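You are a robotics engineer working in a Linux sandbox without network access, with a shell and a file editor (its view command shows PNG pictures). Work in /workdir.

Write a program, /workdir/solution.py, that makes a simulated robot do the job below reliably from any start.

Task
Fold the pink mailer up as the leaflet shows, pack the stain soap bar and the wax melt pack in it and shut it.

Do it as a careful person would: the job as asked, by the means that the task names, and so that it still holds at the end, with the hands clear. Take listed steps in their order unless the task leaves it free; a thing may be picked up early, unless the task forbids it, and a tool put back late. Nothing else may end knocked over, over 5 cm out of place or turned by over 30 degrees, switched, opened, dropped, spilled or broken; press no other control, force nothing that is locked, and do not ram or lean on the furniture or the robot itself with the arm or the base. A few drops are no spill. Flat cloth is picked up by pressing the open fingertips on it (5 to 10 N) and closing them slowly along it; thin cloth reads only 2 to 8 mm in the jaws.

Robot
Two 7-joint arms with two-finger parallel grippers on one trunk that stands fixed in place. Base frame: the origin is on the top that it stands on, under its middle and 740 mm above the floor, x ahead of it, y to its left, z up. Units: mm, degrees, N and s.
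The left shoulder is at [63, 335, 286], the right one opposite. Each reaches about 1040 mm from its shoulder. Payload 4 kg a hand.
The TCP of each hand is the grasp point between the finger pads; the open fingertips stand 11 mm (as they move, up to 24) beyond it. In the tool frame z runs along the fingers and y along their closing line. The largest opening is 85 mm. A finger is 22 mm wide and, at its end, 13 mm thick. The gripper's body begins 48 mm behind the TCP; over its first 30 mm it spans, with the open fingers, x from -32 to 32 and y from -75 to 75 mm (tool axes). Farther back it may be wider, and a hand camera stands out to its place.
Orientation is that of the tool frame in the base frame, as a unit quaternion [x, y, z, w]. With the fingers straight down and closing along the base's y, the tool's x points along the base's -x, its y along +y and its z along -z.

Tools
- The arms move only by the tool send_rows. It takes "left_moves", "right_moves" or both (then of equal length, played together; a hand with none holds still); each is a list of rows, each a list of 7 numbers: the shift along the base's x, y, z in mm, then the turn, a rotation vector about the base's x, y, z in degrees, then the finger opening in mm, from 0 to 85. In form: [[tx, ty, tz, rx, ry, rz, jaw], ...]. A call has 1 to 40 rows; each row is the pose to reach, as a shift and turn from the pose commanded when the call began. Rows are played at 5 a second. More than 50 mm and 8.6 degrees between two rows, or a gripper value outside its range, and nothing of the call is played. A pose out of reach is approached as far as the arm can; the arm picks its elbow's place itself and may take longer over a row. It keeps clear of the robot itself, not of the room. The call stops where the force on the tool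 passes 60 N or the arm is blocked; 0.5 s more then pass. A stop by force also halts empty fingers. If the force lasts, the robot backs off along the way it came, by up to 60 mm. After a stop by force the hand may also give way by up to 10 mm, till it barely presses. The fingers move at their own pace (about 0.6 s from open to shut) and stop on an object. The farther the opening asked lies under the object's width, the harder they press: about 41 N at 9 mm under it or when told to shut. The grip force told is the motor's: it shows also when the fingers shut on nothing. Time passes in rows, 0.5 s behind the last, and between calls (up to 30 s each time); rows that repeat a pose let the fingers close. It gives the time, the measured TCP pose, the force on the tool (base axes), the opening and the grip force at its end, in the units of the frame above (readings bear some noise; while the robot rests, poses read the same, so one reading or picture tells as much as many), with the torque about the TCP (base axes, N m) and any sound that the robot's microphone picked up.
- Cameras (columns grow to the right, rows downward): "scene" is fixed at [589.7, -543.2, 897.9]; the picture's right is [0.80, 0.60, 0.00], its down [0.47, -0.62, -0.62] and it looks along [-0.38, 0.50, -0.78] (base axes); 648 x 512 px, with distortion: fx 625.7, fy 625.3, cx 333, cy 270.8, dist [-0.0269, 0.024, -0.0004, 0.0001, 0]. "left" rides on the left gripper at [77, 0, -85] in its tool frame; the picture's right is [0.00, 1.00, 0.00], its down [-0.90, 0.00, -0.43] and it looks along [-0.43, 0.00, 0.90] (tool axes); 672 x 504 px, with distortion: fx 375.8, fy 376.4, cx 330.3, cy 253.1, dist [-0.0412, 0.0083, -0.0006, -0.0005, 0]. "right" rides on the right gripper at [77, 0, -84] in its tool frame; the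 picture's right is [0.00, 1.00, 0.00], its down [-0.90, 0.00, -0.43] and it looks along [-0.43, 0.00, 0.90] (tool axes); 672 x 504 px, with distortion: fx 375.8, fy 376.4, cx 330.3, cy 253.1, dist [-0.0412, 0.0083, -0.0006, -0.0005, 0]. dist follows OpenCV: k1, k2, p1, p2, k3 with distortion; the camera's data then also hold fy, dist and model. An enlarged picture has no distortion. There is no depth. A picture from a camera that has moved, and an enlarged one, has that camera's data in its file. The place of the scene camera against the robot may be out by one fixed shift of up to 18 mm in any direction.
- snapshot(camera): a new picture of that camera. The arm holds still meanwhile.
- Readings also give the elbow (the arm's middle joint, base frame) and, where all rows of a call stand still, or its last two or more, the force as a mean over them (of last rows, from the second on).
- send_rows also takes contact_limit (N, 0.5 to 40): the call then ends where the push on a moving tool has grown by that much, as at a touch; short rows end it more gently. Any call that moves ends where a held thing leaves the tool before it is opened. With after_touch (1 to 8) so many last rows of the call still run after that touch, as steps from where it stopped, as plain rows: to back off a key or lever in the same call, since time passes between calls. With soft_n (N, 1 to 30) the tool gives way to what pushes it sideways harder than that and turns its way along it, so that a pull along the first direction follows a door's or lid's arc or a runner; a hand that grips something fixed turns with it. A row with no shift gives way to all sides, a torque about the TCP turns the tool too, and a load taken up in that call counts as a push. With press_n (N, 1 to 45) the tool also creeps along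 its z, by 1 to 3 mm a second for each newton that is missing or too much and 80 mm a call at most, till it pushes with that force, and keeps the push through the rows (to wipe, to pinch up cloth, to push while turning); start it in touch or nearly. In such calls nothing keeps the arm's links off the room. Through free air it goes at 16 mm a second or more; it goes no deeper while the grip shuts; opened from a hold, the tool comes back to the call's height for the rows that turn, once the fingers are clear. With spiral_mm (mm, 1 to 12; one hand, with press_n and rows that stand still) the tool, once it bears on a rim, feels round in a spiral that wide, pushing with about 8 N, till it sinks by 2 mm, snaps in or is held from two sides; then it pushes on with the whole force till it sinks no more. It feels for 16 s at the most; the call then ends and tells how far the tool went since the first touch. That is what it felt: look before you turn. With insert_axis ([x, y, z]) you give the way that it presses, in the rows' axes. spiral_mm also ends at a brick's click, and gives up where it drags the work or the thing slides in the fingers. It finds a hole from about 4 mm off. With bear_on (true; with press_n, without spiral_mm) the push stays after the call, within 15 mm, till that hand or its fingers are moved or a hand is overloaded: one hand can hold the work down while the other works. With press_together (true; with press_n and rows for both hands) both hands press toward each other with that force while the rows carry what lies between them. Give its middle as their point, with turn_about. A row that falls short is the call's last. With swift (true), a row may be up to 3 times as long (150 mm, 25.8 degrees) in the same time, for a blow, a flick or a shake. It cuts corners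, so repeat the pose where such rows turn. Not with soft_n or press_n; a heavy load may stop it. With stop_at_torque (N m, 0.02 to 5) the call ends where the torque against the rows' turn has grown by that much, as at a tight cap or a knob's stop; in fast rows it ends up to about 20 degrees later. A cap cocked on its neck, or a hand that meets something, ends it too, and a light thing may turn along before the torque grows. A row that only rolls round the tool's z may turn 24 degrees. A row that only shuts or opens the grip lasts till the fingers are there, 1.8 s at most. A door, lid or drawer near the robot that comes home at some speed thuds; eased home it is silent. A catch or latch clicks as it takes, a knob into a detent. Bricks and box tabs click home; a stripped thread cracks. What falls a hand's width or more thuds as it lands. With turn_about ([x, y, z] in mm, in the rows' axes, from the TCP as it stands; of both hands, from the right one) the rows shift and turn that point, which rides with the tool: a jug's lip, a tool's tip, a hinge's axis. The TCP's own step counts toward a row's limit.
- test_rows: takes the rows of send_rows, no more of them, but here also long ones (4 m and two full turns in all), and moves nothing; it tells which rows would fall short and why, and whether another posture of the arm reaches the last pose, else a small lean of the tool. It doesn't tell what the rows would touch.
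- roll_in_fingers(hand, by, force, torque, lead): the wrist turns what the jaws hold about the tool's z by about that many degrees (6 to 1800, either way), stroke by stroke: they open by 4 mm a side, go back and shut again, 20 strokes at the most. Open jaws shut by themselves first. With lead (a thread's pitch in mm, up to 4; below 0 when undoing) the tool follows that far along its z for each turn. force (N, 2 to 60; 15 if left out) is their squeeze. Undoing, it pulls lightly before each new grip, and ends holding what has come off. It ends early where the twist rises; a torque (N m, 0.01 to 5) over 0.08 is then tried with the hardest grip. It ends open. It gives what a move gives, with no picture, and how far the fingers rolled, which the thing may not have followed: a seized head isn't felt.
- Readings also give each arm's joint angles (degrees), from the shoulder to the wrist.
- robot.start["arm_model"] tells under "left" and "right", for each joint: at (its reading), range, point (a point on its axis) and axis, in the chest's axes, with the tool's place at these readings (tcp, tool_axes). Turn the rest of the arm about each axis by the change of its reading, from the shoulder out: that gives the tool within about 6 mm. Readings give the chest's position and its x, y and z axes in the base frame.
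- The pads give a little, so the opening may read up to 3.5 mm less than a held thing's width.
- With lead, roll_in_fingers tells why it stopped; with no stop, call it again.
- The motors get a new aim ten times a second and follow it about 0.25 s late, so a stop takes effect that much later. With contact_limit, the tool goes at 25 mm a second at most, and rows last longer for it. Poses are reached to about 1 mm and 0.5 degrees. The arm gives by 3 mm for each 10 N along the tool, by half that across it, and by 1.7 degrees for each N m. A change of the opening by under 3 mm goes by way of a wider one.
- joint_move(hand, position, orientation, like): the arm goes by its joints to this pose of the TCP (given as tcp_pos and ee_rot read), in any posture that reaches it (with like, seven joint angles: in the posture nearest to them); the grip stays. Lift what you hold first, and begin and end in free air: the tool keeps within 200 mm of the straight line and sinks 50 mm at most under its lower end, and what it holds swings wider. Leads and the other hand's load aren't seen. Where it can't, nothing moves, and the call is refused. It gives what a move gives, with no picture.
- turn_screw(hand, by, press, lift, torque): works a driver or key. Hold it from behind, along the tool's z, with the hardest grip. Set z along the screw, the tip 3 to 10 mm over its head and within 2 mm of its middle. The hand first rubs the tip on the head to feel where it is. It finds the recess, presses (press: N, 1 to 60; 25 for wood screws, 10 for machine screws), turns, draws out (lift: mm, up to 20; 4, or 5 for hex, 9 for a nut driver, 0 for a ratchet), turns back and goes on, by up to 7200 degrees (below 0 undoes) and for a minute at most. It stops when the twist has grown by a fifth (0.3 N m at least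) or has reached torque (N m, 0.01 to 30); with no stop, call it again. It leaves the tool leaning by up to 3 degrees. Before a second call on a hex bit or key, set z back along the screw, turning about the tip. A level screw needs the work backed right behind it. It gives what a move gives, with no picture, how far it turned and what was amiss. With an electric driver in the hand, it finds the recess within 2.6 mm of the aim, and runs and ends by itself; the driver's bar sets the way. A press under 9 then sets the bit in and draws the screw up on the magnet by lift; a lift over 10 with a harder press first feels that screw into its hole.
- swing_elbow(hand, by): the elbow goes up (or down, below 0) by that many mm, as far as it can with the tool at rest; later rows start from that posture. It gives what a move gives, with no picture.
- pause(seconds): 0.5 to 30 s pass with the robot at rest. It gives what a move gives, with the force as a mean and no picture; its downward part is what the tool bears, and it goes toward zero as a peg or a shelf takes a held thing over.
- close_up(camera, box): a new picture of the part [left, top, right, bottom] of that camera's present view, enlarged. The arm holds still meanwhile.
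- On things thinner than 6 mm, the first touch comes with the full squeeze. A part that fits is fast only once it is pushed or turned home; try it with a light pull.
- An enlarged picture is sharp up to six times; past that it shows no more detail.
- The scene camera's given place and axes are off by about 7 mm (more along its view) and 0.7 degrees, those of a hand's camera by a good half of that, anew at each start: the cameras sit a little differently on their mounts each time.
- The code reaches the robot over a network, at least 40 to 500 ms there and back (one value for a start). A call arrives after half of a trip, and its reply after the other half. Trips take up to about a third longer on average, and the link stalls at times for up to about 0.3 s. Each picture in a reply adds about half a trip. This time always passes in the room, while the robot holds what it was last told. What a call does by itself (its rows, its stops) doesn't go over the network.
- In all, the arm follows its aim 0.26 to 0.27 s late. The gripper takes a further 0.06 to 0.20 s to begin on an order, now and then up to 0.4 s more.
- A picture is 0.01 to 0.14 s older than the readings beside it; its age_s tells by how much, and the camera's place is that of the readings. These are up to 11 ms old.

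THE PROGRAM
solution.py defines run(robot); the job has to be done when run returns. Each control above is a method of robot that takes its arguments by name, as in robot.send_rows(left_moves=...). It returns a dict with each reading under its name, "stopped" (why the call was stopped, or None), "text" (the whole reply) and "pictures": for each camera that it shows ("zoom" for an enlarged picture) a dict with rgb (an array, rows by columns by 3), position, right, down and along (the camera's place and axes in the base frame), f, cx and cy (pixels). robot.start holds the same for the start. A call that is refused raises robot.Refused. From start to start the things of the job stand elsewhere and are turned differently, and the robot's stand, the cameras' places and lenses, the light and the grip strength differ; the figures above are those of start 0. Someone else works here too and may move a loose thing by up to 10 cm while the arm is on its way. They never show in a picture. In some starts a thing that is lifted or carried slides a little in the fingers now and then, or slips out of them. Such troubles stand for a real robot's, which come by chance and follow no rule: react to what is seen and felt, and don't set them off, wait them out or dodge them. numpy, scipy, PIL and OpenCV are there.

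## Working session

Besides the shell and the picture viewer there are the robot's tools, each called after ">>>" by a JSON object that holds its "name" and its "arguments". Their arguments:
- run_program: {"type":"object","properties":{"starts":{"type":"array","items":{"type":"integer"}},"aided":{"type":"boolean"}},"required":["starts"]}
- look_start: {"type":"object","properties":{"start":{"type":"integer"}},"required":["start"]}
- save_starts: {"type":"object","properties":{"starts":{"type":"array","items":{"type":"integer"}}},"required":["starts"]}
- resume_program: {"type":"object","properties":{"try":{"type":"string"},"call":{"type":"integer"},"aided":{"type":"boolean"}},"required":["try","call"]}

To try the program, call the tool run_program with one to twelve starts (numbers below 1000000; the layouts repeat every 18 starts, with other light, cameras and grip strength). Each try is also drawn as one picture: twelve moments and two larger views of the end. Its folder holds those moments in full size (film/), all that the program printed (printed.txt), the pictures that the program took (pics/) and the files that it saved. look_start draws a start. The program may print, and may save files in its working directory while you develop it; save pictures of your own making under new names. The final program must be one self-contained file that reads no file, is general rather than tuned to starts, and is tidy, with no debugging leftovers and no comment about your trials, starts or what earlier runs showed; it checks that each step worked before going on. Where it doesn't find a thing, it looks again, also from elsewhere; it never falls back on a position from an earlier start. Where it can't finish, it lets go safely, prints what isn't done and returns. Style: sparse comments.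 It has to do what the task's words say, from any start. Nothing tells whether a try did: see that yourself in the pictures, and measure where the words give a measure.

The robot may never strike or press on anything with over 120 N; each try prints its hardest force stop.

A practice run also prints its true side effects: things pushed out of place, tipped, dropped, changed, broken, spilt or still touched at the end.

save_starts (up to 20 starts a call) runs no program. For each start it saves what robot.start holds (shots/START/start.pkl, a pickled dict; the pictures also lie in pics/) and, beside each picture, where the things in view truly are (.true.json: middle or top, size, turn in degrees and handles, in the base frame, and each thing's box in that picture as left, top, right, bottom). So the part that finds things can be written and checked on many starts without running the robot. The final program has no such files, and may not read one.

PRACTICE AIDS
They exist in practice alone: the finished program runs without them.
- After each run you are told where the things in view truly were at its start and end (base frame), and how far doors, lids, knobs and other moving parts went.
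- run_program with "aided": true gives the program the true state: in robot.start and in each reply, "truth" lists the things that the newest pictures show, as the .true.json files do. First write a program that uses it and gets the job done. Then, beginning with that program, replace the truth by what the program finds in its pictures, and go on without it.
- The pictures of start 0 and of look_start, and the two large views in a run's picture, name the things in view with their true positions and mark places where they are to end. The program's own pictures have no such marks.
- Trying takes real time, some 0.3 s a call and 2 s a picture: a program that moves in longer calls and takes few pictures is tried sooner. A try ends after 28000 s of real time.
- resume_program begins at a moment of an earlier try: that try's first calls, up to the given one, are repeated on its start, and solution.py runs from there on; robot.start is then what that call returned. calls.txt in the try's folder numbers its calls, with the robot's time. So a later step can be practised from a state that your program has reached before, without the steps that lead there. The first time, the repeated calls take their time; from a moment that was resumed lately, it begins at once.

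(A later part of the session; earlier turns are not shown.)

```bash
cd /workdir && ls -la . src dev && wc -l src/* && cat b.sh && cat src/a_core.py
```

```text
.:
total 96
drwxr-xr-x  10 agent agent  4096 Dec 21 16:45 .
drwxr-xr-x  22 root  root   4096 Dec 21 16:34 ..
drwxr-xr-x   2 agent agent  4096 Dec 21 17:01 __pycache__
-rwxr-xr-x   1 agent agent   128 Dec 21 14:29 b.sh
drwxr-xr-x   2 agent agent  4096 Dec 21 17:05 dev
-rwxr-xr-x   1 agent agent    67 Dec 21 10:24 last.sh
-rwxr-xr-x   1 agent agent   312 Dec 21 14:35 lg.sh
-rwxr-xr-x   1 agent agent   124 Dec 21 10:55 mk.sh
drwxr-xr-x   2 agent agent  4096 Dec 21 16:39 pics
-rwxr-xr-x   1 agent agent   168 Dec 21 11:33 rl.sh
drwxr-xr-x 105 agent agent  4096 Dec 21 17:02 runs
drwxr-xr-x  20 agent agent  4096 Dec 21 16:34 shots
-rw-r--r--   1 agent agent 21751 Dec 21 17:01 solution.py
drwxr-xr-x   2 agent agent  4096 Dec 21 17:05 src
drwxr-xr-x   2 agent agent  4096 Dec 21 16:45 src_ctx8
drwxr-xr-x   3 agent agent  4096 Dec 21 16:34 start0

dev:
total 388
drwxr-xr-x  2 agent agent   4096 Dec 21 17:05 .
drwxr-xr-x 10 agent agent   4096 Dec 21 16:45 ..
-rw-r--r--  1 agent agent   5165 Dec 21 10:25 base.py
-rw-r--r--  1 agent agent   7940 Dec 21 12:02 core.py
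-rw-r--r--  1 agent agent   4927 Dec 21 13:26 dbg.py
-rw-r--r--  1 agent agent   1333 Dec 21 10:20 e1.py
-rw-r--r--  1 agent agent    908 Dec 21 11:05 e10.py
-rw-r--r--  1 agent agent    893 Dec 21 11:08 e11.py
-rw-r--r--  1 agent agent   1358 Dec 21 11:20 e12.py
-rw-r--r--  1 agent agent    518 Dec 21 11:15 e13.py
-rw-r--r--  1 agent agent   1398 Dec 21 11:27 e14.py
-rw-r--r--  1 agent agent    664 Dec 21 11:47 e15.py
-rw-r--r--  1 agent agent    743 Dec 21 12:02 e16.py
-rw-r--r--  1 agent agent    661 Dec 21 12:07 e17.py
-rw-r--r--  1 agent agent   1074 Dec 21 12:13 e18.py
-rw-r--r--  1 agent agent    792 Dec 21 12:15 e19.py
-rw-r--r--  1 agent agent   1507 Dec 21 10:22 e2.py
-rw-r--r--  1 agent agent    251 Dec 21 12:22 e20.py
-rw-r--r--  1 agent agent    432 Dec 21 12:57 e21.py
-rw-r--r--  1 agent agent    817 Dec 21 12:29 e22.py
-rw-r--r--  1 agent agent    625 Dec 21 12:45 e23.py
-rw-r--r--  1 agent agent    720 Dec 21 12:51 e24.py
-rw-r--r--  1 agent agent    367 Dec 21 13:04 e25.py
-rw-r--r--  1 agent agent    607 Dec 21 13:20 e26.py
-rw-r--r--  1 agent agent    554 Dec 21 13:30 e27.py
-rw-r--r--  1 agent agent   1115 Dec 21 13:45 e28.py
-rw-r--r--  1 agent agent    375 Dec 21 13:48 e29.py
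-rw-r--r--  1 agent agent   1921 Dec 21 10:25 e3.py
-rw-r--r--  1 agent agent    943 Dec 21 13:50 e30.py
-rw-r--r--  1 agent agent    536 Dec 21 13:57 e31.py
-rw-r--r--  1 agent agent    570 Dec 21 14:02 e32.py
-rw-r--r--  1 agent agent   1560 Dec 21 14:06 e33.py
-rw-r--r--  1 agent agent   1282 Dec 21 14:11 e34.py
-rw-r--r--  1 agent agent   1347 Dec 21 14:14 e35.py
-rw-r--r--  1 agent agent    730 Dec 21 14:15 e36.py
-rw-r--r--  1 agent agent   1498 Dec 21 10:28 e4.py
-rw-r--r--  1 agent agent    709 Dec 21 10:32 e5.py
-rw-r--r--  1 agent agent   1518 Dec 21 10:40 e6.py
-rw-r--r--  1 agent agent   1092 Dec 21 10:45 e7.py
-rw-r--r--  1 agent agent   1245 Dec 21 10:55 e8.py
-rw-r--r--  1 agent agent    817 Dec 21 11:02 e9.py
-rw-r--r--  1 agent agent   2979 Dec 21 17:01 fake.py
-rw-r--r--  1 agent agent   3923 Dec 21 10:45 lib.py
-rw-r--r--  1 agent agent    558 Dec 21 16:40 lookm.py
-rw-r--r--  1 agent agent   1399 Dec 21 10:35 maps.py
-rw-r--r--  1 agent agent   6401 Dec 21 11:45 model.py
-rw-r--r--  1 agent agent    489 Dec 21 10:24 mont.py
-rw-r--r--  1 agent agent   1088 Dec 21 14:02 notch.py
-rw-r--r--  1 agent agent   5640 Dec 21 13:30 ops.py
-rw-r--r--  1 agent agent   3311 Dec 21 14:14 ops2.py
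-rw-r--r--  1 agent agent   8378 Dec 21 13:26 ops_old.py
-rw-r--r--  1 agent agent 106358 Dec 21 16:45 rec.pkl
-rw-r--r--  1 agent agent    888 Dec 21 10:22 rect.py
-rw-r--r--  1 agent agent    210 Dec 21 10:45 sc10.py
-rw-r--r--  1 agent agent  38077 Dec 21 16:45 solution_ctx8.py
-rw-r--r--  1 agent agent   2295 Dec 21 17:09 vis.py

src:
total 76
drwxr-xr-x  2 agent agent  4096 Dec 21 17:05 .
drwxr-xr-x 10 agent agent  4096 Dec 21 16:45 ..
-rw-r--r--  1 agent agent 14869 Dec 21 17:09 a_core.py
-rw-r--r--  1 agent agent 14971 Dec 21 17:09 b_see.py
-rw-r--r--  1 agent agent 11942 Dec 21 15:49 d_fold.py
-rw-r--r--  1 agent agent  4926 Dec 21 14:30 w_dbg.py
-rw-r--r--  1 agent agent  8815 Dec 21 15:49 x_aided.py
-rw-r--r--  1 agent agent  2651 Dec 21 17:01 y_exp.py
  370 src/a_core.py
  254 src/b_see.py
  261 src/d_fold.py
   82 src/w_dbg.py
  202 src/x_aided.py
   42 src/y_exp.py
 1211 total
#!/bin/bash
cd /workdir; for f in "$@"; do cat src/${f}_*.py; echo; echo; done > solution.py; python3 -m py_compile solution.py
"""Folds the pink mailer, packs the soap bar and the wax melts in it and shuts it."""
import re
from itertools import product

import cv2
import numpy as np
from scipy import ndimage
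from scipy.spatial import cKDTree
from scipy.spatial.transform import Rotation

HANDS = ("left", "right")
SIGN = {"left": 1, "right": -1}
SHOULDER = {h: np.array([62.0, 332.0 * SIGN[h], 286.0]) for h in HANDS}
UPPER_ARM, FOREARM, HAND = 420.8, 314.4, 309.5
NEAREST, FARTHEST = 245, 700
UP = np.array([0.0, 0.0, 1.0])


class Failed(Exception):
    pass


def require(condition, otherwise):
    if not condition:
        raise Failed(otherwise)


# ---------------------------------------------------------------- geometry
# A pose is (position, rotation, opening). Most functions also take arrays of them.

def wrap(a):
    return (a + 180.0) % 360.0 - 180.0


def cos(a):
    return np.cos(np.radians(a))


def sin(a):
    return np.sin(np.radians(a))


def acos(x):
    return np.degrees(np.arccos(np.clip(x, -1, 1)))


def norm(v):
    return np.linalg.norm(v, axis=-1)


def vec(*parts):
    return np.stack(np.broadcast_arrays(*parts), -1).astype(float)


def bearing(v):
    v = np.asarray(v)
    return np.degrees(np.arctan2(v[..., 1], v[..., 0]))


def apply(R, v):
    return np.einsum("...ij,...j->...i", R, v)


def inverse(R):
    return np.swapaxes(R, -1, -2)


def turn(vector):
    v = np.radians(vector)
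    K, half_turns = np.cross(np.eye(3), v[..., None, :]), norm(v)[..., None, None] / np.pi
    return np.eye(3) + np.sinc(half_turns) * K + np.sinc(half_turns / 2) ** 2 / 2 * K @ K


def turn_of(matrix):
    return Rotation.from_matrix(matrix).as_rotvec(degrees=True)


def rotz(a):
    return turn(vec(0, 0, a))


def tip_depth(jaw):
    """How far the fingertips stand beyond the TCP at this opening."""
    return 11 + 0.942 * (np.sqrt(57.15 ** 2 - (jaw / 2 - 5) ** 2) - 43.13)


def orient(heading, lean=(0, 0)):
    """A hand pointing down, its camera toward heading, its wrist leaning by lean (degrees along x and y)."""
    return turn(vec(-lean[1], lean[0], 0)) @ rotz(heading) @ np.diag([1.0, -1.0, -1.0])


def heading_and_lean(R):
    up = -R[:, 2]
    lean = up[:2] * acos(up[2]) / max(norm(up[:2]), 1e-9)
    return -bearing(orient(0, lean).T @ R[:, 0]), lean


def tip(x, y, z, heading=-90, lean=(0, 0), jaw=0, shift=(0, 0)):
    """The pose that puts the middle between the fingertips, or the spot shift away from it, at this point."""
    spot = apply(turn(vec(-lean[1], lean[0], 0)), vec(*shift, -tip_depth(jaw)))
    return vec(x, y, z) - spot, orient(heading, lean), jaw


def raised(pose, by):
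    return pose[0] + vec(0, 0, by), pose[1], pose[2]


def opened(pose, jaw):
    return pose[0], pose[1], jaw


def swung(pose, point, vector):
    R = turn(vector)
    return point + R @ (pose[0] - point), R @ pose[1], pose[2]


def stacked(poses):
    return tuple(np.array(part, float) for part in zip(*poses))


def search(cost, start, spread, rounds=12, count=60):
    """A point near start where cost, which takes many points at once, is low."""
    chance, best = np.random.default_rng(0), np.array(start, float)
    least, share = cost(best[None])[0], max(0.3, 2 / max(np.count_nonzero(spread), 1))
    for scale in np.geomspace(1, 0.08, rounds):
        steps = scale * np.asarray(spread) * chance.normal(size=(count, len(best))) * (chance.random((count, len(best))) < share)
        steps = np.cumsum(steps[np.argsort(cost(best + steps))[:4]], 0)
        costs = cost(best + steps)
        if costs.min() < least:
            best, least = best + steps[costs.argmin()], costs.min()
    return best, least


class Frame:
    """A place on the table. For the mailer u runs along its floor and v toward its lid."""

    def __init__(self, x, y, yaw):
        self.origin, self.yaw, self.axes = vec(x, y, 0), yaw, rotz(yaw)

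    def world(self, points):
        return apply(self.axes, points) + self.origin

    def local(self, points):
        return apply(inverse(self.axes), points - self.origin)

    def place(self, pose, side=1):
        """A pose given in this frame, in the base frame; side -1 mirrors it from +u to -u."""
        return self.world(pose[0] * [side, 1, 1]), self.axes * [side, 1, 1] @ pose[1] * [1, side, 1], pose[2]

    def seen_from(self, pose, side=1):
        return self.local(pose[0]) * [side, 1, 1], inverse(self.axes * [side, 1, 1]) @ pose[1] * [1, side, 1], pose[2]


# ---------------------------------------------------------------- the robot's body
# Bodies are covered with balls: (centres, radii).

def wrist(hand, pose):
    return pose[0] - HAND * pose[1][..., 2] - SHOULDER[hand]


def posture(hand, pose):
    """The joint angles of this pose with the elbow straight up."""
    def corner(a, b, c):
        return acos((a * a + b * b - c * c) / (2 * a * b))

    w, s = wrist(hand, pose), SIGN[hand]
    q2, q4 = acos(w[..., 2] / norm(w)) - corner(UPPER_ARM, norm(w), FOREARM), 180 - corner(UPPER_ARM, FOREARM, norm(w))
    M = inverse(rotz(bearing(w)) @ turn(vec(0, q2 + q4, 0))) @ pose[1]
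    way = np.where(M[..., 0, 2] >= 0, 1, -1)
    q5, q6 = bearing(way[..., None] * M[..., 2]), way * acos(M[..., 2, 2])
    q7 = bearing(-apply(inverse(rotz(q5) @ turn(vec(0, q6, 0))), M[..., 0]))
    return vec(-s * bearing(w), q2, 0, q4, s * q5, q6, s * q7)


def rod(a, b, radius, count):
    a, b = np.asarray(a, float)[..., None, :], np.asarray(b, float)[..., None, :]
    return a + (b - a) * np.linspace(0, 1, count)[:, None], np.full(count, float(radius))


def joined(*bodies):
    return np.concatenate([body[0] for body in bodies], -2), np.concatenate([body[1] for body in bodies])


def hand_balls(pose):
    p, R, jaw = pose
    depth = tip_depth(jaw)
    balls = [(0, s * y, z, r) for s in (1, -1)
             for y, z, r in ((jaw / 2 + 6, depth - 10, 13), (jaw / 2 + 12, depth - 38, 20), (jaw / 6 + 42, -60, 26))]
    balls += [(0, 0, -85, 48), (-45, 0, -96, 28), (77, 0, -87, 28), (63, 25, -137, 28), (63, -25, -137, 28)]
    balls += [(0, 0, z, 48) for z in (-140, -195, -250, -310)]
    centres = np.stack(np.broadcast_arrays(*[vec(*ball[:3]) for ball in balls]), -2)
    return p[..., None, :] + centres @ inverse(R), np.array([ball[3] for ball in balls], float)


def arm_balls(hand, pose, elbow=None):
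    w = wrist(hand, pose)
    if elbow is None:
        q2 = posture(hand, pose)[..., 1]
        elbow = SHOULDER[hand] + UPPER_ARM * vec(sin(q2) * cos(bearing(w)), sin(q2) * sin(bearing(w)), cos(q2))
    return joined(rod(SHOULDER[hand], elbow, 50, 8), rod(elbow, SHOULDER[hand] + w, 48, 6))


MAST = joined(rod((-8, -12, 70), (-180, 5, 800), 22, 26), rod((0, 0, 0), (0, 0, 30), 45, 2), rod((35, -15, 90), (-85, -15, 90), 32, 5))
STAND = joined(MAST, *[rod(SHOULDER[h] * [1, 1, 0], SHOULDER[h], 50, 8) for h in HANDS])


def gap(a, b):
    """The least distance between two bodies."""
    squares = (a[0] ** 2).sum(-1)[..., None] + (b[0] ** 2).sum(-1)[..., None, :] - 2 * a[0] @ inverse(b[0])
    return (np.sqrt(np.abs(squares)) - a[1][:, None] - b[1]).min((-1, -2))


def leeway(hand, pose):
    """Roughly how many mm this pose lies within the arm's reach and clear of the robot's stand."""
    d, q = norm(wrist(hand, pose)), np.abs(posture(hand, pose))
    return np.minimum.reduce([d - NEAREST, FARTHEST - d, 2 * (172 - q[..., 6]), 3 * (116 - q[..., 5]),
                              gap(hand_balls(pose), STAND), gap(arm_balls(hand, pose), MAST) - 15])


# ---------------------------------------------------------------- moving

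class Arms:
    """Moves of the two hands through poses in the base frame."""

    def __init__(self, robot):
        self.robot, self.state = robot, robot.start
        self.aim = {h: opened(self.pose(h), float(round(self.pose(h)[2]))) for h in HANDS}
        self.heard = ""

    def call(self, name, **args):
        reply = getattr(self.robot, name)(**args)
        if "left_tcp_pos" in reply:
            self.state = reply
        self.heard += " ".join(re.findall(r"heard:.*", reply["text"]))
        return reply

    def pose(self, hand):
        R = Rotation.from_quat(self.state[hand + "_ee_rot"]).as_matrix()
        return np.array(self.state[hand + "_tcp_pos"], float), R, float(np.clip(self.state[hand + "_grip_width"], 0, 85))

    def force(self, hand):
        return np.array(self.state.get(hand + "_mean force", self.state[hand + "_wrist_force"]), float)

    def rows(self, paths, step, rest=0):
        rows = {}
        for hand, poses in paths.items():
            rows[hand], (p0, R0, _) = [], self.aim[hand]
            for p1, R1, jaw in poses:
                twist = turn_of(R1 @ R0.T)
                n = int(np.ceil(max(norm(p1 - p0) / step, norm(twist) / 8.4, 1) - 1e-6))
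                rows[hand] += [(p0 + (p1 - p0) * k / n, turn(twist * k / n) @ R0, jaw) for k in range(1, n + 1)]
                p0, R0 = p1, R1
        count = max(map(len, rows.values())) + rest
        return {h: r + r[-1:] * (count - len(r)) for h, r in rows.items()}

    def relative(self, hand, rows):
        p0, R0, _ = self.aim[hand]
        return [[*map(float, p - p0), *map(float, turn_of(R @ R0.T)), float(jaw)] for p, R, jaw in rows]

    def go(self, paths, step=25.0, rest=0, carrying=False, **options):
        """Plays the paths (hand: poses); gives why they were cut short, or None."""
        rows, restarts = self.rows(paths, step, rest), 0
        while any(rows.values()):
            reply = self.call("send_rows", **{h + "_moves": self.relative(h, r[:40]) for h, r in rows.items()}, **options)
            short = [float(x) for pair in re.findall(r"short by ([\d.]+) mm and ([\d.]+) deg", reply["text"]) for x in pair]
            trouble = reply["stopped"] or ("out of reach" if max(short, default=0) > 5 else None)
            for h, r in rows.items():
                unsure = trouble or "press_n" in options or h + " hand out of reach" in reply["text"]
                self.aim[h] = opened(self.pose(h), r[:40][-1][2]) if unsure else r[:40][-1]
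            if reply["stopped"]:
                self.aim = {h: opened(self.pose(h), self.aim[h][2]) for h in HANDS}
            row = re.search(r"stopped in row (\d+)", reply["text"])
            if not trouble:
                rows = self.rows({h: r[40:] for h, r in rows.items()}, step + 1)
            elif row and "left the tool" in reply["text"] and not carrying and restarts < 6:
                # Card that springs away from a finger is reported as a lost hold.
                rows, restarts = self.rows({h: r[int(row[1]) - 1:] for h, r in rows.items()}, step + 1), restarts + 1
            else:
                return trouble
        return None

    def route(self, hand, goal, height):
        """Up to this height, across with the wrist rolling the way its range allows, and down."""
        start = self.aim[hand]
        (a0, lean0), (a1, lean1) = heading_and_lean(start[1]), heading_and_lean(goal[1])
        q = self.state[hand + "_joint angles"]
        expected = -SIGN[hand] * (q[6] + q[4] * cos(q[5]))
        roll0, roll1 = expected + wrap(a0 - bearing(wrist(hand, start)) - expected), wrap(a1 - bearing(wrist(hand, goal)))
        top0, top1 = (p + max(0, height - p[2]) * UP for p in (start[0], goal[0]))
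        n = int(np.ceil(max(norm(top1 - top0) / 45, (abs(wrap(a1 - a0)) + norm(lean1 - lean0)) / 8, abs(roll1 - roll0) / 8, 1)))
        path = [(top0, *start[1:])]
        for t in np.linspace(0, 1, n + 1)[1:]:
            p, lean = top0 + (top1 - top0) * t, lean0 + (lean1 - lean0) * t
            w = wrist(hand, (p, orient(0, lean)))
            needed = np.sqrt(max(NEAREST ** 2 - w[2] ** 2, 0))
            path.append((p + w * [1, 1, 0] * max(needed / norm(w[:2]) - 1, 0), orient(bearing(w) + roll0 + (roll1 - roll0) * t, lean), goal[2]))
        return path + [goal]

    def travel(self, goals, height, **options):
        for _ in range(2):
            trouble = self.go({h: self.route(h, goal, height) for h, goal in goals.items()}, step=46, **options)
            if trouble != "out of reach":
                break
        require(not trouble, f"a hand did not get to its place ({trouble})")

    def tidy(self, hand):
        """Brings an elbow that has swung aside back up."""
        expected = arm_balls(hand, self.pose(hand))[0][8]
        if norm(expected - self.state[hand + "_elbow"]) > 70:
            try:
                self.call("swing_elbow", hand=hand, by=300)
            except self.robot.Refused:
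                return
            self.aim[hand] = opened(self.pose(hand), self.aim[hand][2])


class Hand:
    """One hand at the mailer. Its poses are in the mailer's frame, with u counted toward the hand's own side."""

    def __init__(self, name, arms, mailer):
        self.name, self.side, self.arms, self.mailer = name, SIGN[name], arms, mailer
        self.other, self.strain = None, np.zeros(3)

    def world(self, pose):
        return self.mailer.frame.place(pose, self.side)

    @property
    def aim(self):
        return self.mailer.frame.seen_from(self.arms.aim[self.name], self.side)

    @property
    def pose(self):
        return self.mailer.frame.seen_from(self.arms.pose(self.name), self.side)

    @property
    def force(self):
        return self.arms.force(self.name) @ self.mailer.frame.axes * [self.side, 1, 1]

    def move(self, *poses, **options):
        trouble = self.arms.go({self.name: [self.world(p) for p in poses]}, **options)
        require(not trouble, f"the {self.name} hand was stopped ({trouble})")

    def travel(self, pose, height, **options):
        self.arms.travel({self.name: self.world(pose)}, height, **options)

    def grip(self, jaw):
        self.move(opened(self.aim, jaw), rest=1)

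    def pinches(self):
        return 1.5 < self.pose[2] < 7

    def bear(self, pose, force, height=100, pull=(0, 0)):
        """Comes down on the card at this pose and keeps pressing, and pulling along it by that many newtons."""
        press = dict(rest=2, press_n=force, bear_on=True, insert_axis=[0, 0, -1])
        self.travel(raised(pose, 12), height)
        self.move(raised(pose, -force / 4), step=7, rest=1)
        require(self.force[2] > 5, f"the {self.name} hand missed what it was to hold down")
        self.move(self.aim, **press)
        missing = np.array(pull) + self.force[:2]
        if norm(missing) > 3:
            p, R, jaw = self.aim
            self.strain = np.array([*np.clip(0.75 * missing, -8, 8), 0])
            self.move((p + self.strain, R, jaw), step=3, **press)

    def lift(self, by=30):
        """Ends a hold and takes the hand's aim from where it then rests."""
        p, R, jaw = self.aim
        slack, self.strain = (p - self.strain, R, jaw), np.zeros(3)
        self.move(slack, raised(slack, 12), raised(slack, 14 + by), step=20, rest=1)
        self.arms.aim[self.name] = opened(self.arms.pose(self.name), jaw)
```

```bash
cd /workdir && cat src/b_see.py
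```

```text
# ---------------------------------------------------------------- seeing

CAMERAS = (*HANDS, "scene")
MOUNT_ERROR = np.array([[4] * 3 + [0.4] * 3] * 2 + [[11] * 3 + [0.7] * 3])
# A colour's weights on red, green and blue, and the least that they give for it at a brightness of one.
COLOURS = {"pink": ((1, -2, 1), 0.058), "green": ((-1.3, 2, -0.7), 0.04), "purple": ((0, -2, 2), 0.095)}


class Picture:
    """A picture without distortion. A mount is a correction of the camera's place: a shift and a turn in its own axes."""

    def __init__(self, camera, shot, robot_body):
        self.camera, self.position = camera, np.array(shot["position"], float)
        self.axes = np.array([shot["right"], shot["down"], shot["along"]], float)
        self.lens = np.array([[shot["f"], 0, shot["cx"]], [0, shot.get("fy", shot["f"]), shot["cy"]], [0, 0, 1]])
        self.rgb = cv2.undistort(np.ascontiguousarray(shot["rgb"]), self.lens, np.array(shot.get("dist", np.zeros(5)), float))
        self.size, self.fields = self.rgb.shape[1::-1], {}
        column, row = np.meshgrid(*[np.arange(1.5, n, 4) for n in self.size])
        rays = vec(column, row, 1) @ np.linalg.inv(self.lens).T @ self.axes
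        centres, radii = robot_body[0] - self.position, robot_body[1]
        outside = norm(centres) > radii + 20
        hit = rays @ centres[outside].T > norm(rays)[..., None] * np.sqrt(norm(centres[outside]) ** 2 - radii[outside] ** 2)
        self.robot = cv2.resize(np.uint8(hit.any(-1)), self.size) > 0

    def project(self, points, mount):
        """The pixels of these points and their depths."""
        seen = ((points - self.position) @ self.axes.T - mount[..., None, :3]) @ inverse(turn(mount[..., 3:]))
        depth = np.maximum(seen[..., 2], 10)
        return seen[..., :2] / depth[..., None] * self.lens.diagonal()[:2] + self.lens[:2, 2], depth

    def field(self, colour):
        """Above zero where the picture has this colour, below where it has not, and NaN where that is hidden."""
        if colour not in self.fields:
            rgb = cv2.GaussianBlur(np.float32(self.rgb), (0, 0), 0.9)
            excess = {name: rgb @ np.float32(weights) - least * (rgb.sum(-1) + 30) for name, (weights, least) in COLOURS.items()}
            tint = rgb @ np.float32(COLOURS[colour][0])
            field, hidden = np.minimum(excess[colour], tint - 0.45 * cv2.dilate(tint, np.ones((5, 5)))), self.robot
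            if colour == "pink":
                goods = cv2.morphologyEx(np.uint8((excess["green"] > 8) | (excess["purple"] > 0)), cv2.MORPH_OPEN, np.ones((3, 3)))
                hidden = hidden | (cv2.dilate(goods, np.ones((9, 9))) > 0)
            else:
                field = np.where(ndimage.binary_fill_holes(field > 0), np.abs(field), field)
                hidden = hidden & (field <= 0)
            self.fields[colour] = np.float32(np.where(hidden, np.nan, field))
        return self.fields[colour]


def stereo(a, b, mount):
    """The points that two pictures, taken side by side, both show."""
    shift = b.position - a.position
    across = shift / norm(shift)
    down = np.cross(a.axes[2], across)
    axes = np.array([across, down / norm(down), np.cross(across, down) / norm(down)])
    lens, size = np.array([[376, 0, 464], [0, 376, 252], [0, 0, 1.0]]), (800, 504)
    greys, usable = [], []
    for picture in (a, b):
        warp = lens @ axes @ np.linalg.inv(picture.lens @ turn(mount[3:]) @ picture.axes)
        greys.append(cv2.warpPerspective(cv2.GaussianBlur(cv2.cvtColor(picture.rgb, cv2.COLOR_RGB2GRAY), (0, 0), 0.8), warp, size))
        usable.append(cv2.erode(cv2.warpPerspective(np.uint8(~picture.robot), warp, size), np.ones((11, 11))) > 0)
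    matcher = cv2.StereoSGBM_create(0, 128, 7, 400, 3200, 1, 15, 20, 150, 1)
    disparity = matcher.compute(*greys) / 16
    grain = cv2.blur(np.abs(cv2.Sobel(greys[0], cv2.CV_32F, 1, 0)), (7, 7))
    row, column = np.nonzero((disparity > 5) & usable[0] & (grain > 6))
    d = disparity[row, column]
    points = vec(column, row, 1) @ np.linalg.inv(lens).T @ axes * (376 * norm(shift) / d)[:, None]
    return (points + a.position + mount[:3] @ a.axes)[usable[1][row, np.maximum(column - d, 0).astype(int)]]


def sample(image, pixels):
    return cv2.remap(image, np.float32(pixels), None, cv2.INTER_LINEAR, borderValue=np.nan)


class Thing:
    """Hinged panels on the table. Its state is x, y, yaw and then the angle of each panel but the first.

    A panel is (name, parent, a point of its hinge, the hinge's axis, its outline when all lie flat).
    """

    def __init__(self, name, colour, panels, thickness):
        self.name, self.colour, self.panels, self.thickness = name, colour, panels, thickness
        self.index = {panel[0]: k + 2 for k, panel in enumerate(panels)}
        self.state = np.zeros(len(panels) + 2)
        points, outward, owner = [], [], []
        for k, panel in enumerate(panels):
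            corners = vec(*np.transpose(panel[4]), 0)
            way = np.sign(cv2.contourArea(np.float32(panel[4]), True))
            for a, b in zip(corners, np.roll(corners, -1, 0)):
                shares = np.linspace(0, 1, int(norm(b - a) / 7) + 2)[:-1]
                points += [a + (b - a) * t for t in shares]
                outward += [np.cross(b - a, UP) * way / norm(b - a) * (t > 0) for t in shares]
                owner += [k] * len(shares)
        self.points, self.outward, self.owner = np.array(points), np.array(outward), np.array(owner)

    @property
    def frame(self):
        return Frame(*self.state[:3])

    def __getitem__(self, panel):
        return self.state[self.index[panel]]

    def per_panel(self, values, base):
        """A copy of base with new values for the panels whose names end in the given words."""
        base = np.array(base, float)
        for (words, value), (name, k) in product(values.items(), self.index.items()):
            if name.endswith(words):
                base[k] = value
        return base

    def placed(self, states):
        """The rotation and the shift of each panel."""
        placed = {self.panels[0][0]: (rotz(states[..., 2]), vec(states[..., 0], states[..., 1], self.thickness / 2))}
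        for name, parent, point, axis, _ in self.panels[1:]:
            R0, t0 = placed[parent]
            R = R0 @ turn(states[..., self.index[name], None] * vec(*axis, 0))
            placed[name] = R, t0 + apply(R0 - R, vec(*point, 0))
        return np.stack([R for R, _ in placed.values()], -3), np.stack([t for _, t in placed.values()], -2)

    def outline(self, states, eye=None, which=slice(None), out=0):
        """Points along the panels' edges, on the faces toward the eye."""
        R, t = self.placed(states)
        if eye is not None:
            t = t + R[..., 2] * self.thickness / 2 * np.sign(((eye - t) * R[..., 2]).sum(-1))[..., None]
        return apply(R[..., self.owner[which], :, :], (self.points + out * self.outward)[which]) + t[..., self.owner[which], :]

    def paint(self, pixels, size, which=slice(None)):
        mask = np.zeros(size[::-1], np.uint8)
        for polygon in np.split(np.int32(pixels * 8), np.flatnonzero(np.diff(self.owner[which])) + 1):
            cv2.fillPoly(mask, [polygon], 1, shift=3)
        return mask


def mailer_panels():
    def across(half, near, far, *middle):
        side = [(half, near), (half, far), *middle]
        return side + [(-u, v) for u, v in side[::-1]]

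    def along(*side):
        return [*side, *[(u, -v) for u, v in side[::-1]]]

    ear = [(94.6, 62), (149, 62), (149, 102), (125, 116), (94.6, 117.5)]
    wing = [(87.5, 124), (110, 135), (125, 151), (140, 170), (140, 211), (87.5, 229)]
    panels = [("floor", None, None, None, across(98, -59, 59)),
              ("front", "floor", (0, -59), (-1, 0), across(94.6, -59, -121, (10, -121), (6, -113))),
              ("back", "floor", (0, 59), (1, 0), across(94.6, 59, 121)),
              ("lid", "back", (0, 121), (1, 0), across(87.5, 121, 236)),
              ("flap", "lid", (0, 236), (1, 0), across(82, 236, 275, (76, 288), (64, 293)))]
    for hand, s in SIGN.items():
        for name, parent, u, outline in (
                ("front ear", "front", 94.6, [(u, -v) for u, v in ear]), ("back ear", "back", 94.6, ear), ("wing", "lid", 87.5, wing),
                ("outer", "floor", 98, along((98, 60), (161, 60))), ("top", hand + " outer", 161, along((161, 58), (168, 58))),
                ("inner", hand + " top", 168, along((168, 56), (228, 53)))):
            panels.append((f"{hand} {name}", parent, (s * u, 0), (0, -s), [(s * u, v) for u, v in outline]))
    return panels


def block(name, colour, length, width, height):
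    a, b = length / 2, width / 2
    panels = [("floor", None, None, None, [(a, b), (-a, b), (-a, -b), (a, -b)])]
    for s in (1, -1):
        panels += [(f"{s} side", "floor", (0, s * b), (s, 0), [(a, s * b), (a, s * (b + height)), (-a, s * (b + height)), (-a, s * b)]),
                   (f"{s} end", "floor", (s * a, 0), (0, -s), [(s * a, b), (s * (a + height), b), (s * (a + height), -b), (s * a, -b)])]
    thing = Thing(name, colour, panels, 0)
    thing.state[3:] = 90
    return thing


class Eyes:
    """Fits things to pictures."""

    def __init__(self):
        self.mounts = np.zeros((3, 6))

    def mount(self, picture):
        return self.mounts[CAMERAS.index(picture.camera)]

    def spot(self, thing, pictures):
        """Puts a thing that lies flat where the pictures, laid on the table, show it best."""
        y, x = np.meshgrid(np.arange(-900, 900, 5.0), np.arange(-300, 1000, 5.0))
        points = thing.outline(np.r_[0, 0, 0, thing.state[3:]])
        votes, reach = np.zeros(x.shape, np.float32), int(norm(points).max() / 5) + 1
        for picture in pictures:
            pixels = picture.project(vec(x, y, points[:, 2].max() * 0.7), self.mount(picture))[0]
            votes += np.nan_to_num(np.where(pixels[..., 0] > 0, 0.3, 0) + np.sign(sample(picture.field(thing.colour), pixels)))
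        found = []
        for yaw in range(0, 360, 5):
            mask = thing.paint((points @ rotz(yaw).T)[:, 1::-1] / 5 + reach, (2 * reach + 1,) * 2)
            _, score, _, at = cv2.minMaxLoc(cv2.filter2D(np.clip(votes, -1, 2), -1, np.float32(mask) / mask.sum(), borderType=0))
            found.append((score, x[at[::-1]], y[at[::-1]], yaw))
        thing.state[:3] = max(found)[1:]

    def match(self, thing, pictures, doubt):
        """Shifts and folds the thing till it covers what has its colour."""
        expected, corners, views = thing.state.copy(), ~thing.outward.any(1) | (np.arange(len(thing.owner)) % 5 == 0), []
        for picture in pictures:
            votes = np.nan_to_num(np.sign(picture.field(thing.colour)))
            patch = (4 * np.clip(norm(picture.position - thing.frame.origin), 200, 700) / picture.lens[0, 0]) ** 2
            views.append((picture, cv2.resize(votes, None, fx=0.25, fy=0.25, interpolation=cv2.INTER_AREA) * patch / 150))

        def cost(states):
            costs, points = np.log1p(((states - expected) / (doubt + 1e-6)) ** 2).sum(-1), thing.outline(states, which=corners)
            for picture, votes in views:
                for k, pixels in enumerate(picture.project(points, self.mount(picture))[0]):
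                    costs[k] -= np.vdot(votes, thing.paint((pixels - 1.5) / 4, votes.shape[::-1], corners))
            return costs

        thing.state = search(cost, expected, 2 * doubt, 9, 14 + 4 * np.count_nonzero(doubt))[0]

    def edges(self, thing, picture, reach):
        """For the thing's outline in this picture: its points, their normals, their pixels per mm, and how far out an edge is."""
        mount, field = self.mount(picture), picture.field(thing.colour)
        pixels, depth = picture.project(thing.outline(thing.state, picture.position), mount)
        along = np.roll(pixels, -1, 0) - np.roll(pixels, 1, 0)
        normals = along[:, ::-1] * [1, -1]
        normals *= np.sign((normals * (picture.project(thing.outline(thing.state, picture.position, out=1), mount)[0] - pixels)).sum(1))[:, None]
        normals /= norm(normals)[:, None] + 1e-9
        beside = pixels[:, None] + normals[:, None] * np.array([2, 4, 7])[:, None]
        bare = sample(np.float32(thing.paint(pixels, picture.size)), beside).max(1) < 0.5
        shown = np.isfinite(sample(field, pixels[:, None] + normals[:, None] * np.array([-4, 0, 4])[:, None])).all(1)
        which = np.flatnonzero(bare & shown & thing.outward.any(1) & (depth > 60))
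        if not len(which):
            return None
        scale, steps = picture.lens[0, 0] / depth[which], np.arange(-40, 41)
        profile = sample(field, pixels[which, None] + normals[which, None] * steps[:, None])
        inside, outside = profile > 0, profile <= 0
        crossing = inside[:, :-5] & inside[:, 2:-3] & outside[:, 3:-2] & outside[:, 4:-1]
        with np.errstate(divide="ignore", invalid="ignore"):
            offsets = np.where(crossing, steps[2:-3] + profile[:, 2:-3] / (profile[:, 2:-3] - profile[:, 3:-2]), np.inf)
        offset = offsets[np.arange(len(which)), np.abs(offsets).argmin(1)]
        return which, normals[which], scale, np.where(np.abs(offset) < reach * scale + 2, offset, np.inf)

    def refine(self, thing, pictures, doubt, calibrate=False):
        """Draws the outline onto the edges. Gives the share of it that lies on an edge, and the doubt left in each value."""
        count = len(thing.state)
        expected, doubt = np.r_[thing.state, 0 * self.mounts.ravel()], np.r_[doubt, calibrate * MOUNT_ERROR.ravel()]
        free, left = np.flatnonzero(doubt), doubt.copy()
        for reach in (22, 16, 11) * calibrate + (12, 8, 5, 4, 3, 3):
            values = np.r_[thing.state, self.mounts.ravel()]
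            nudged = values + np.r_[[0 * values], 0.05 * np.eye(len(values))[free]]
            normal, pull, hits = np.diag(doubt[free] ** -2.0), (expected - values)[free] / doubt[free] ** 2, [[False]]
            for picture in pictures:
                edges = self.edges(thing, picture, reach)
                if edges:
                    which, normals, scale, offset = edges
                    mounts = nudged[:, count:].reshape(-1, 3, 6)[:, CAMERAS.index(picture.camera)]
                    pixels = picture.project(thing.outline(nudged[:, :count], picture.position, which), mounts)[0]
                    slope = ((pixels[1:] - pixels[0]) * normals).sum(-1) / 0.05
                    weight = 1 / (1 + (offset / (reach * scale / 3 + 0.7)) ** 2) / (6 + 3 * scale ** 2)
                    normal += slope * weight @ slope.T
                    pull += slope @ (weight * np.nan_to_num(offset, posinf=0))
                    hits.append(np.isfinite(offset))
            values[free] += np.linalg.solve(normal, pull)
            thing.state, self.mounts = values[:count], values[count:].reshape(3, 6)
        left[free] = np.sqrt(np.linalg.inv(normal).diagonal())
        return np.concatenate(hits).mean(), left[:count]
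```

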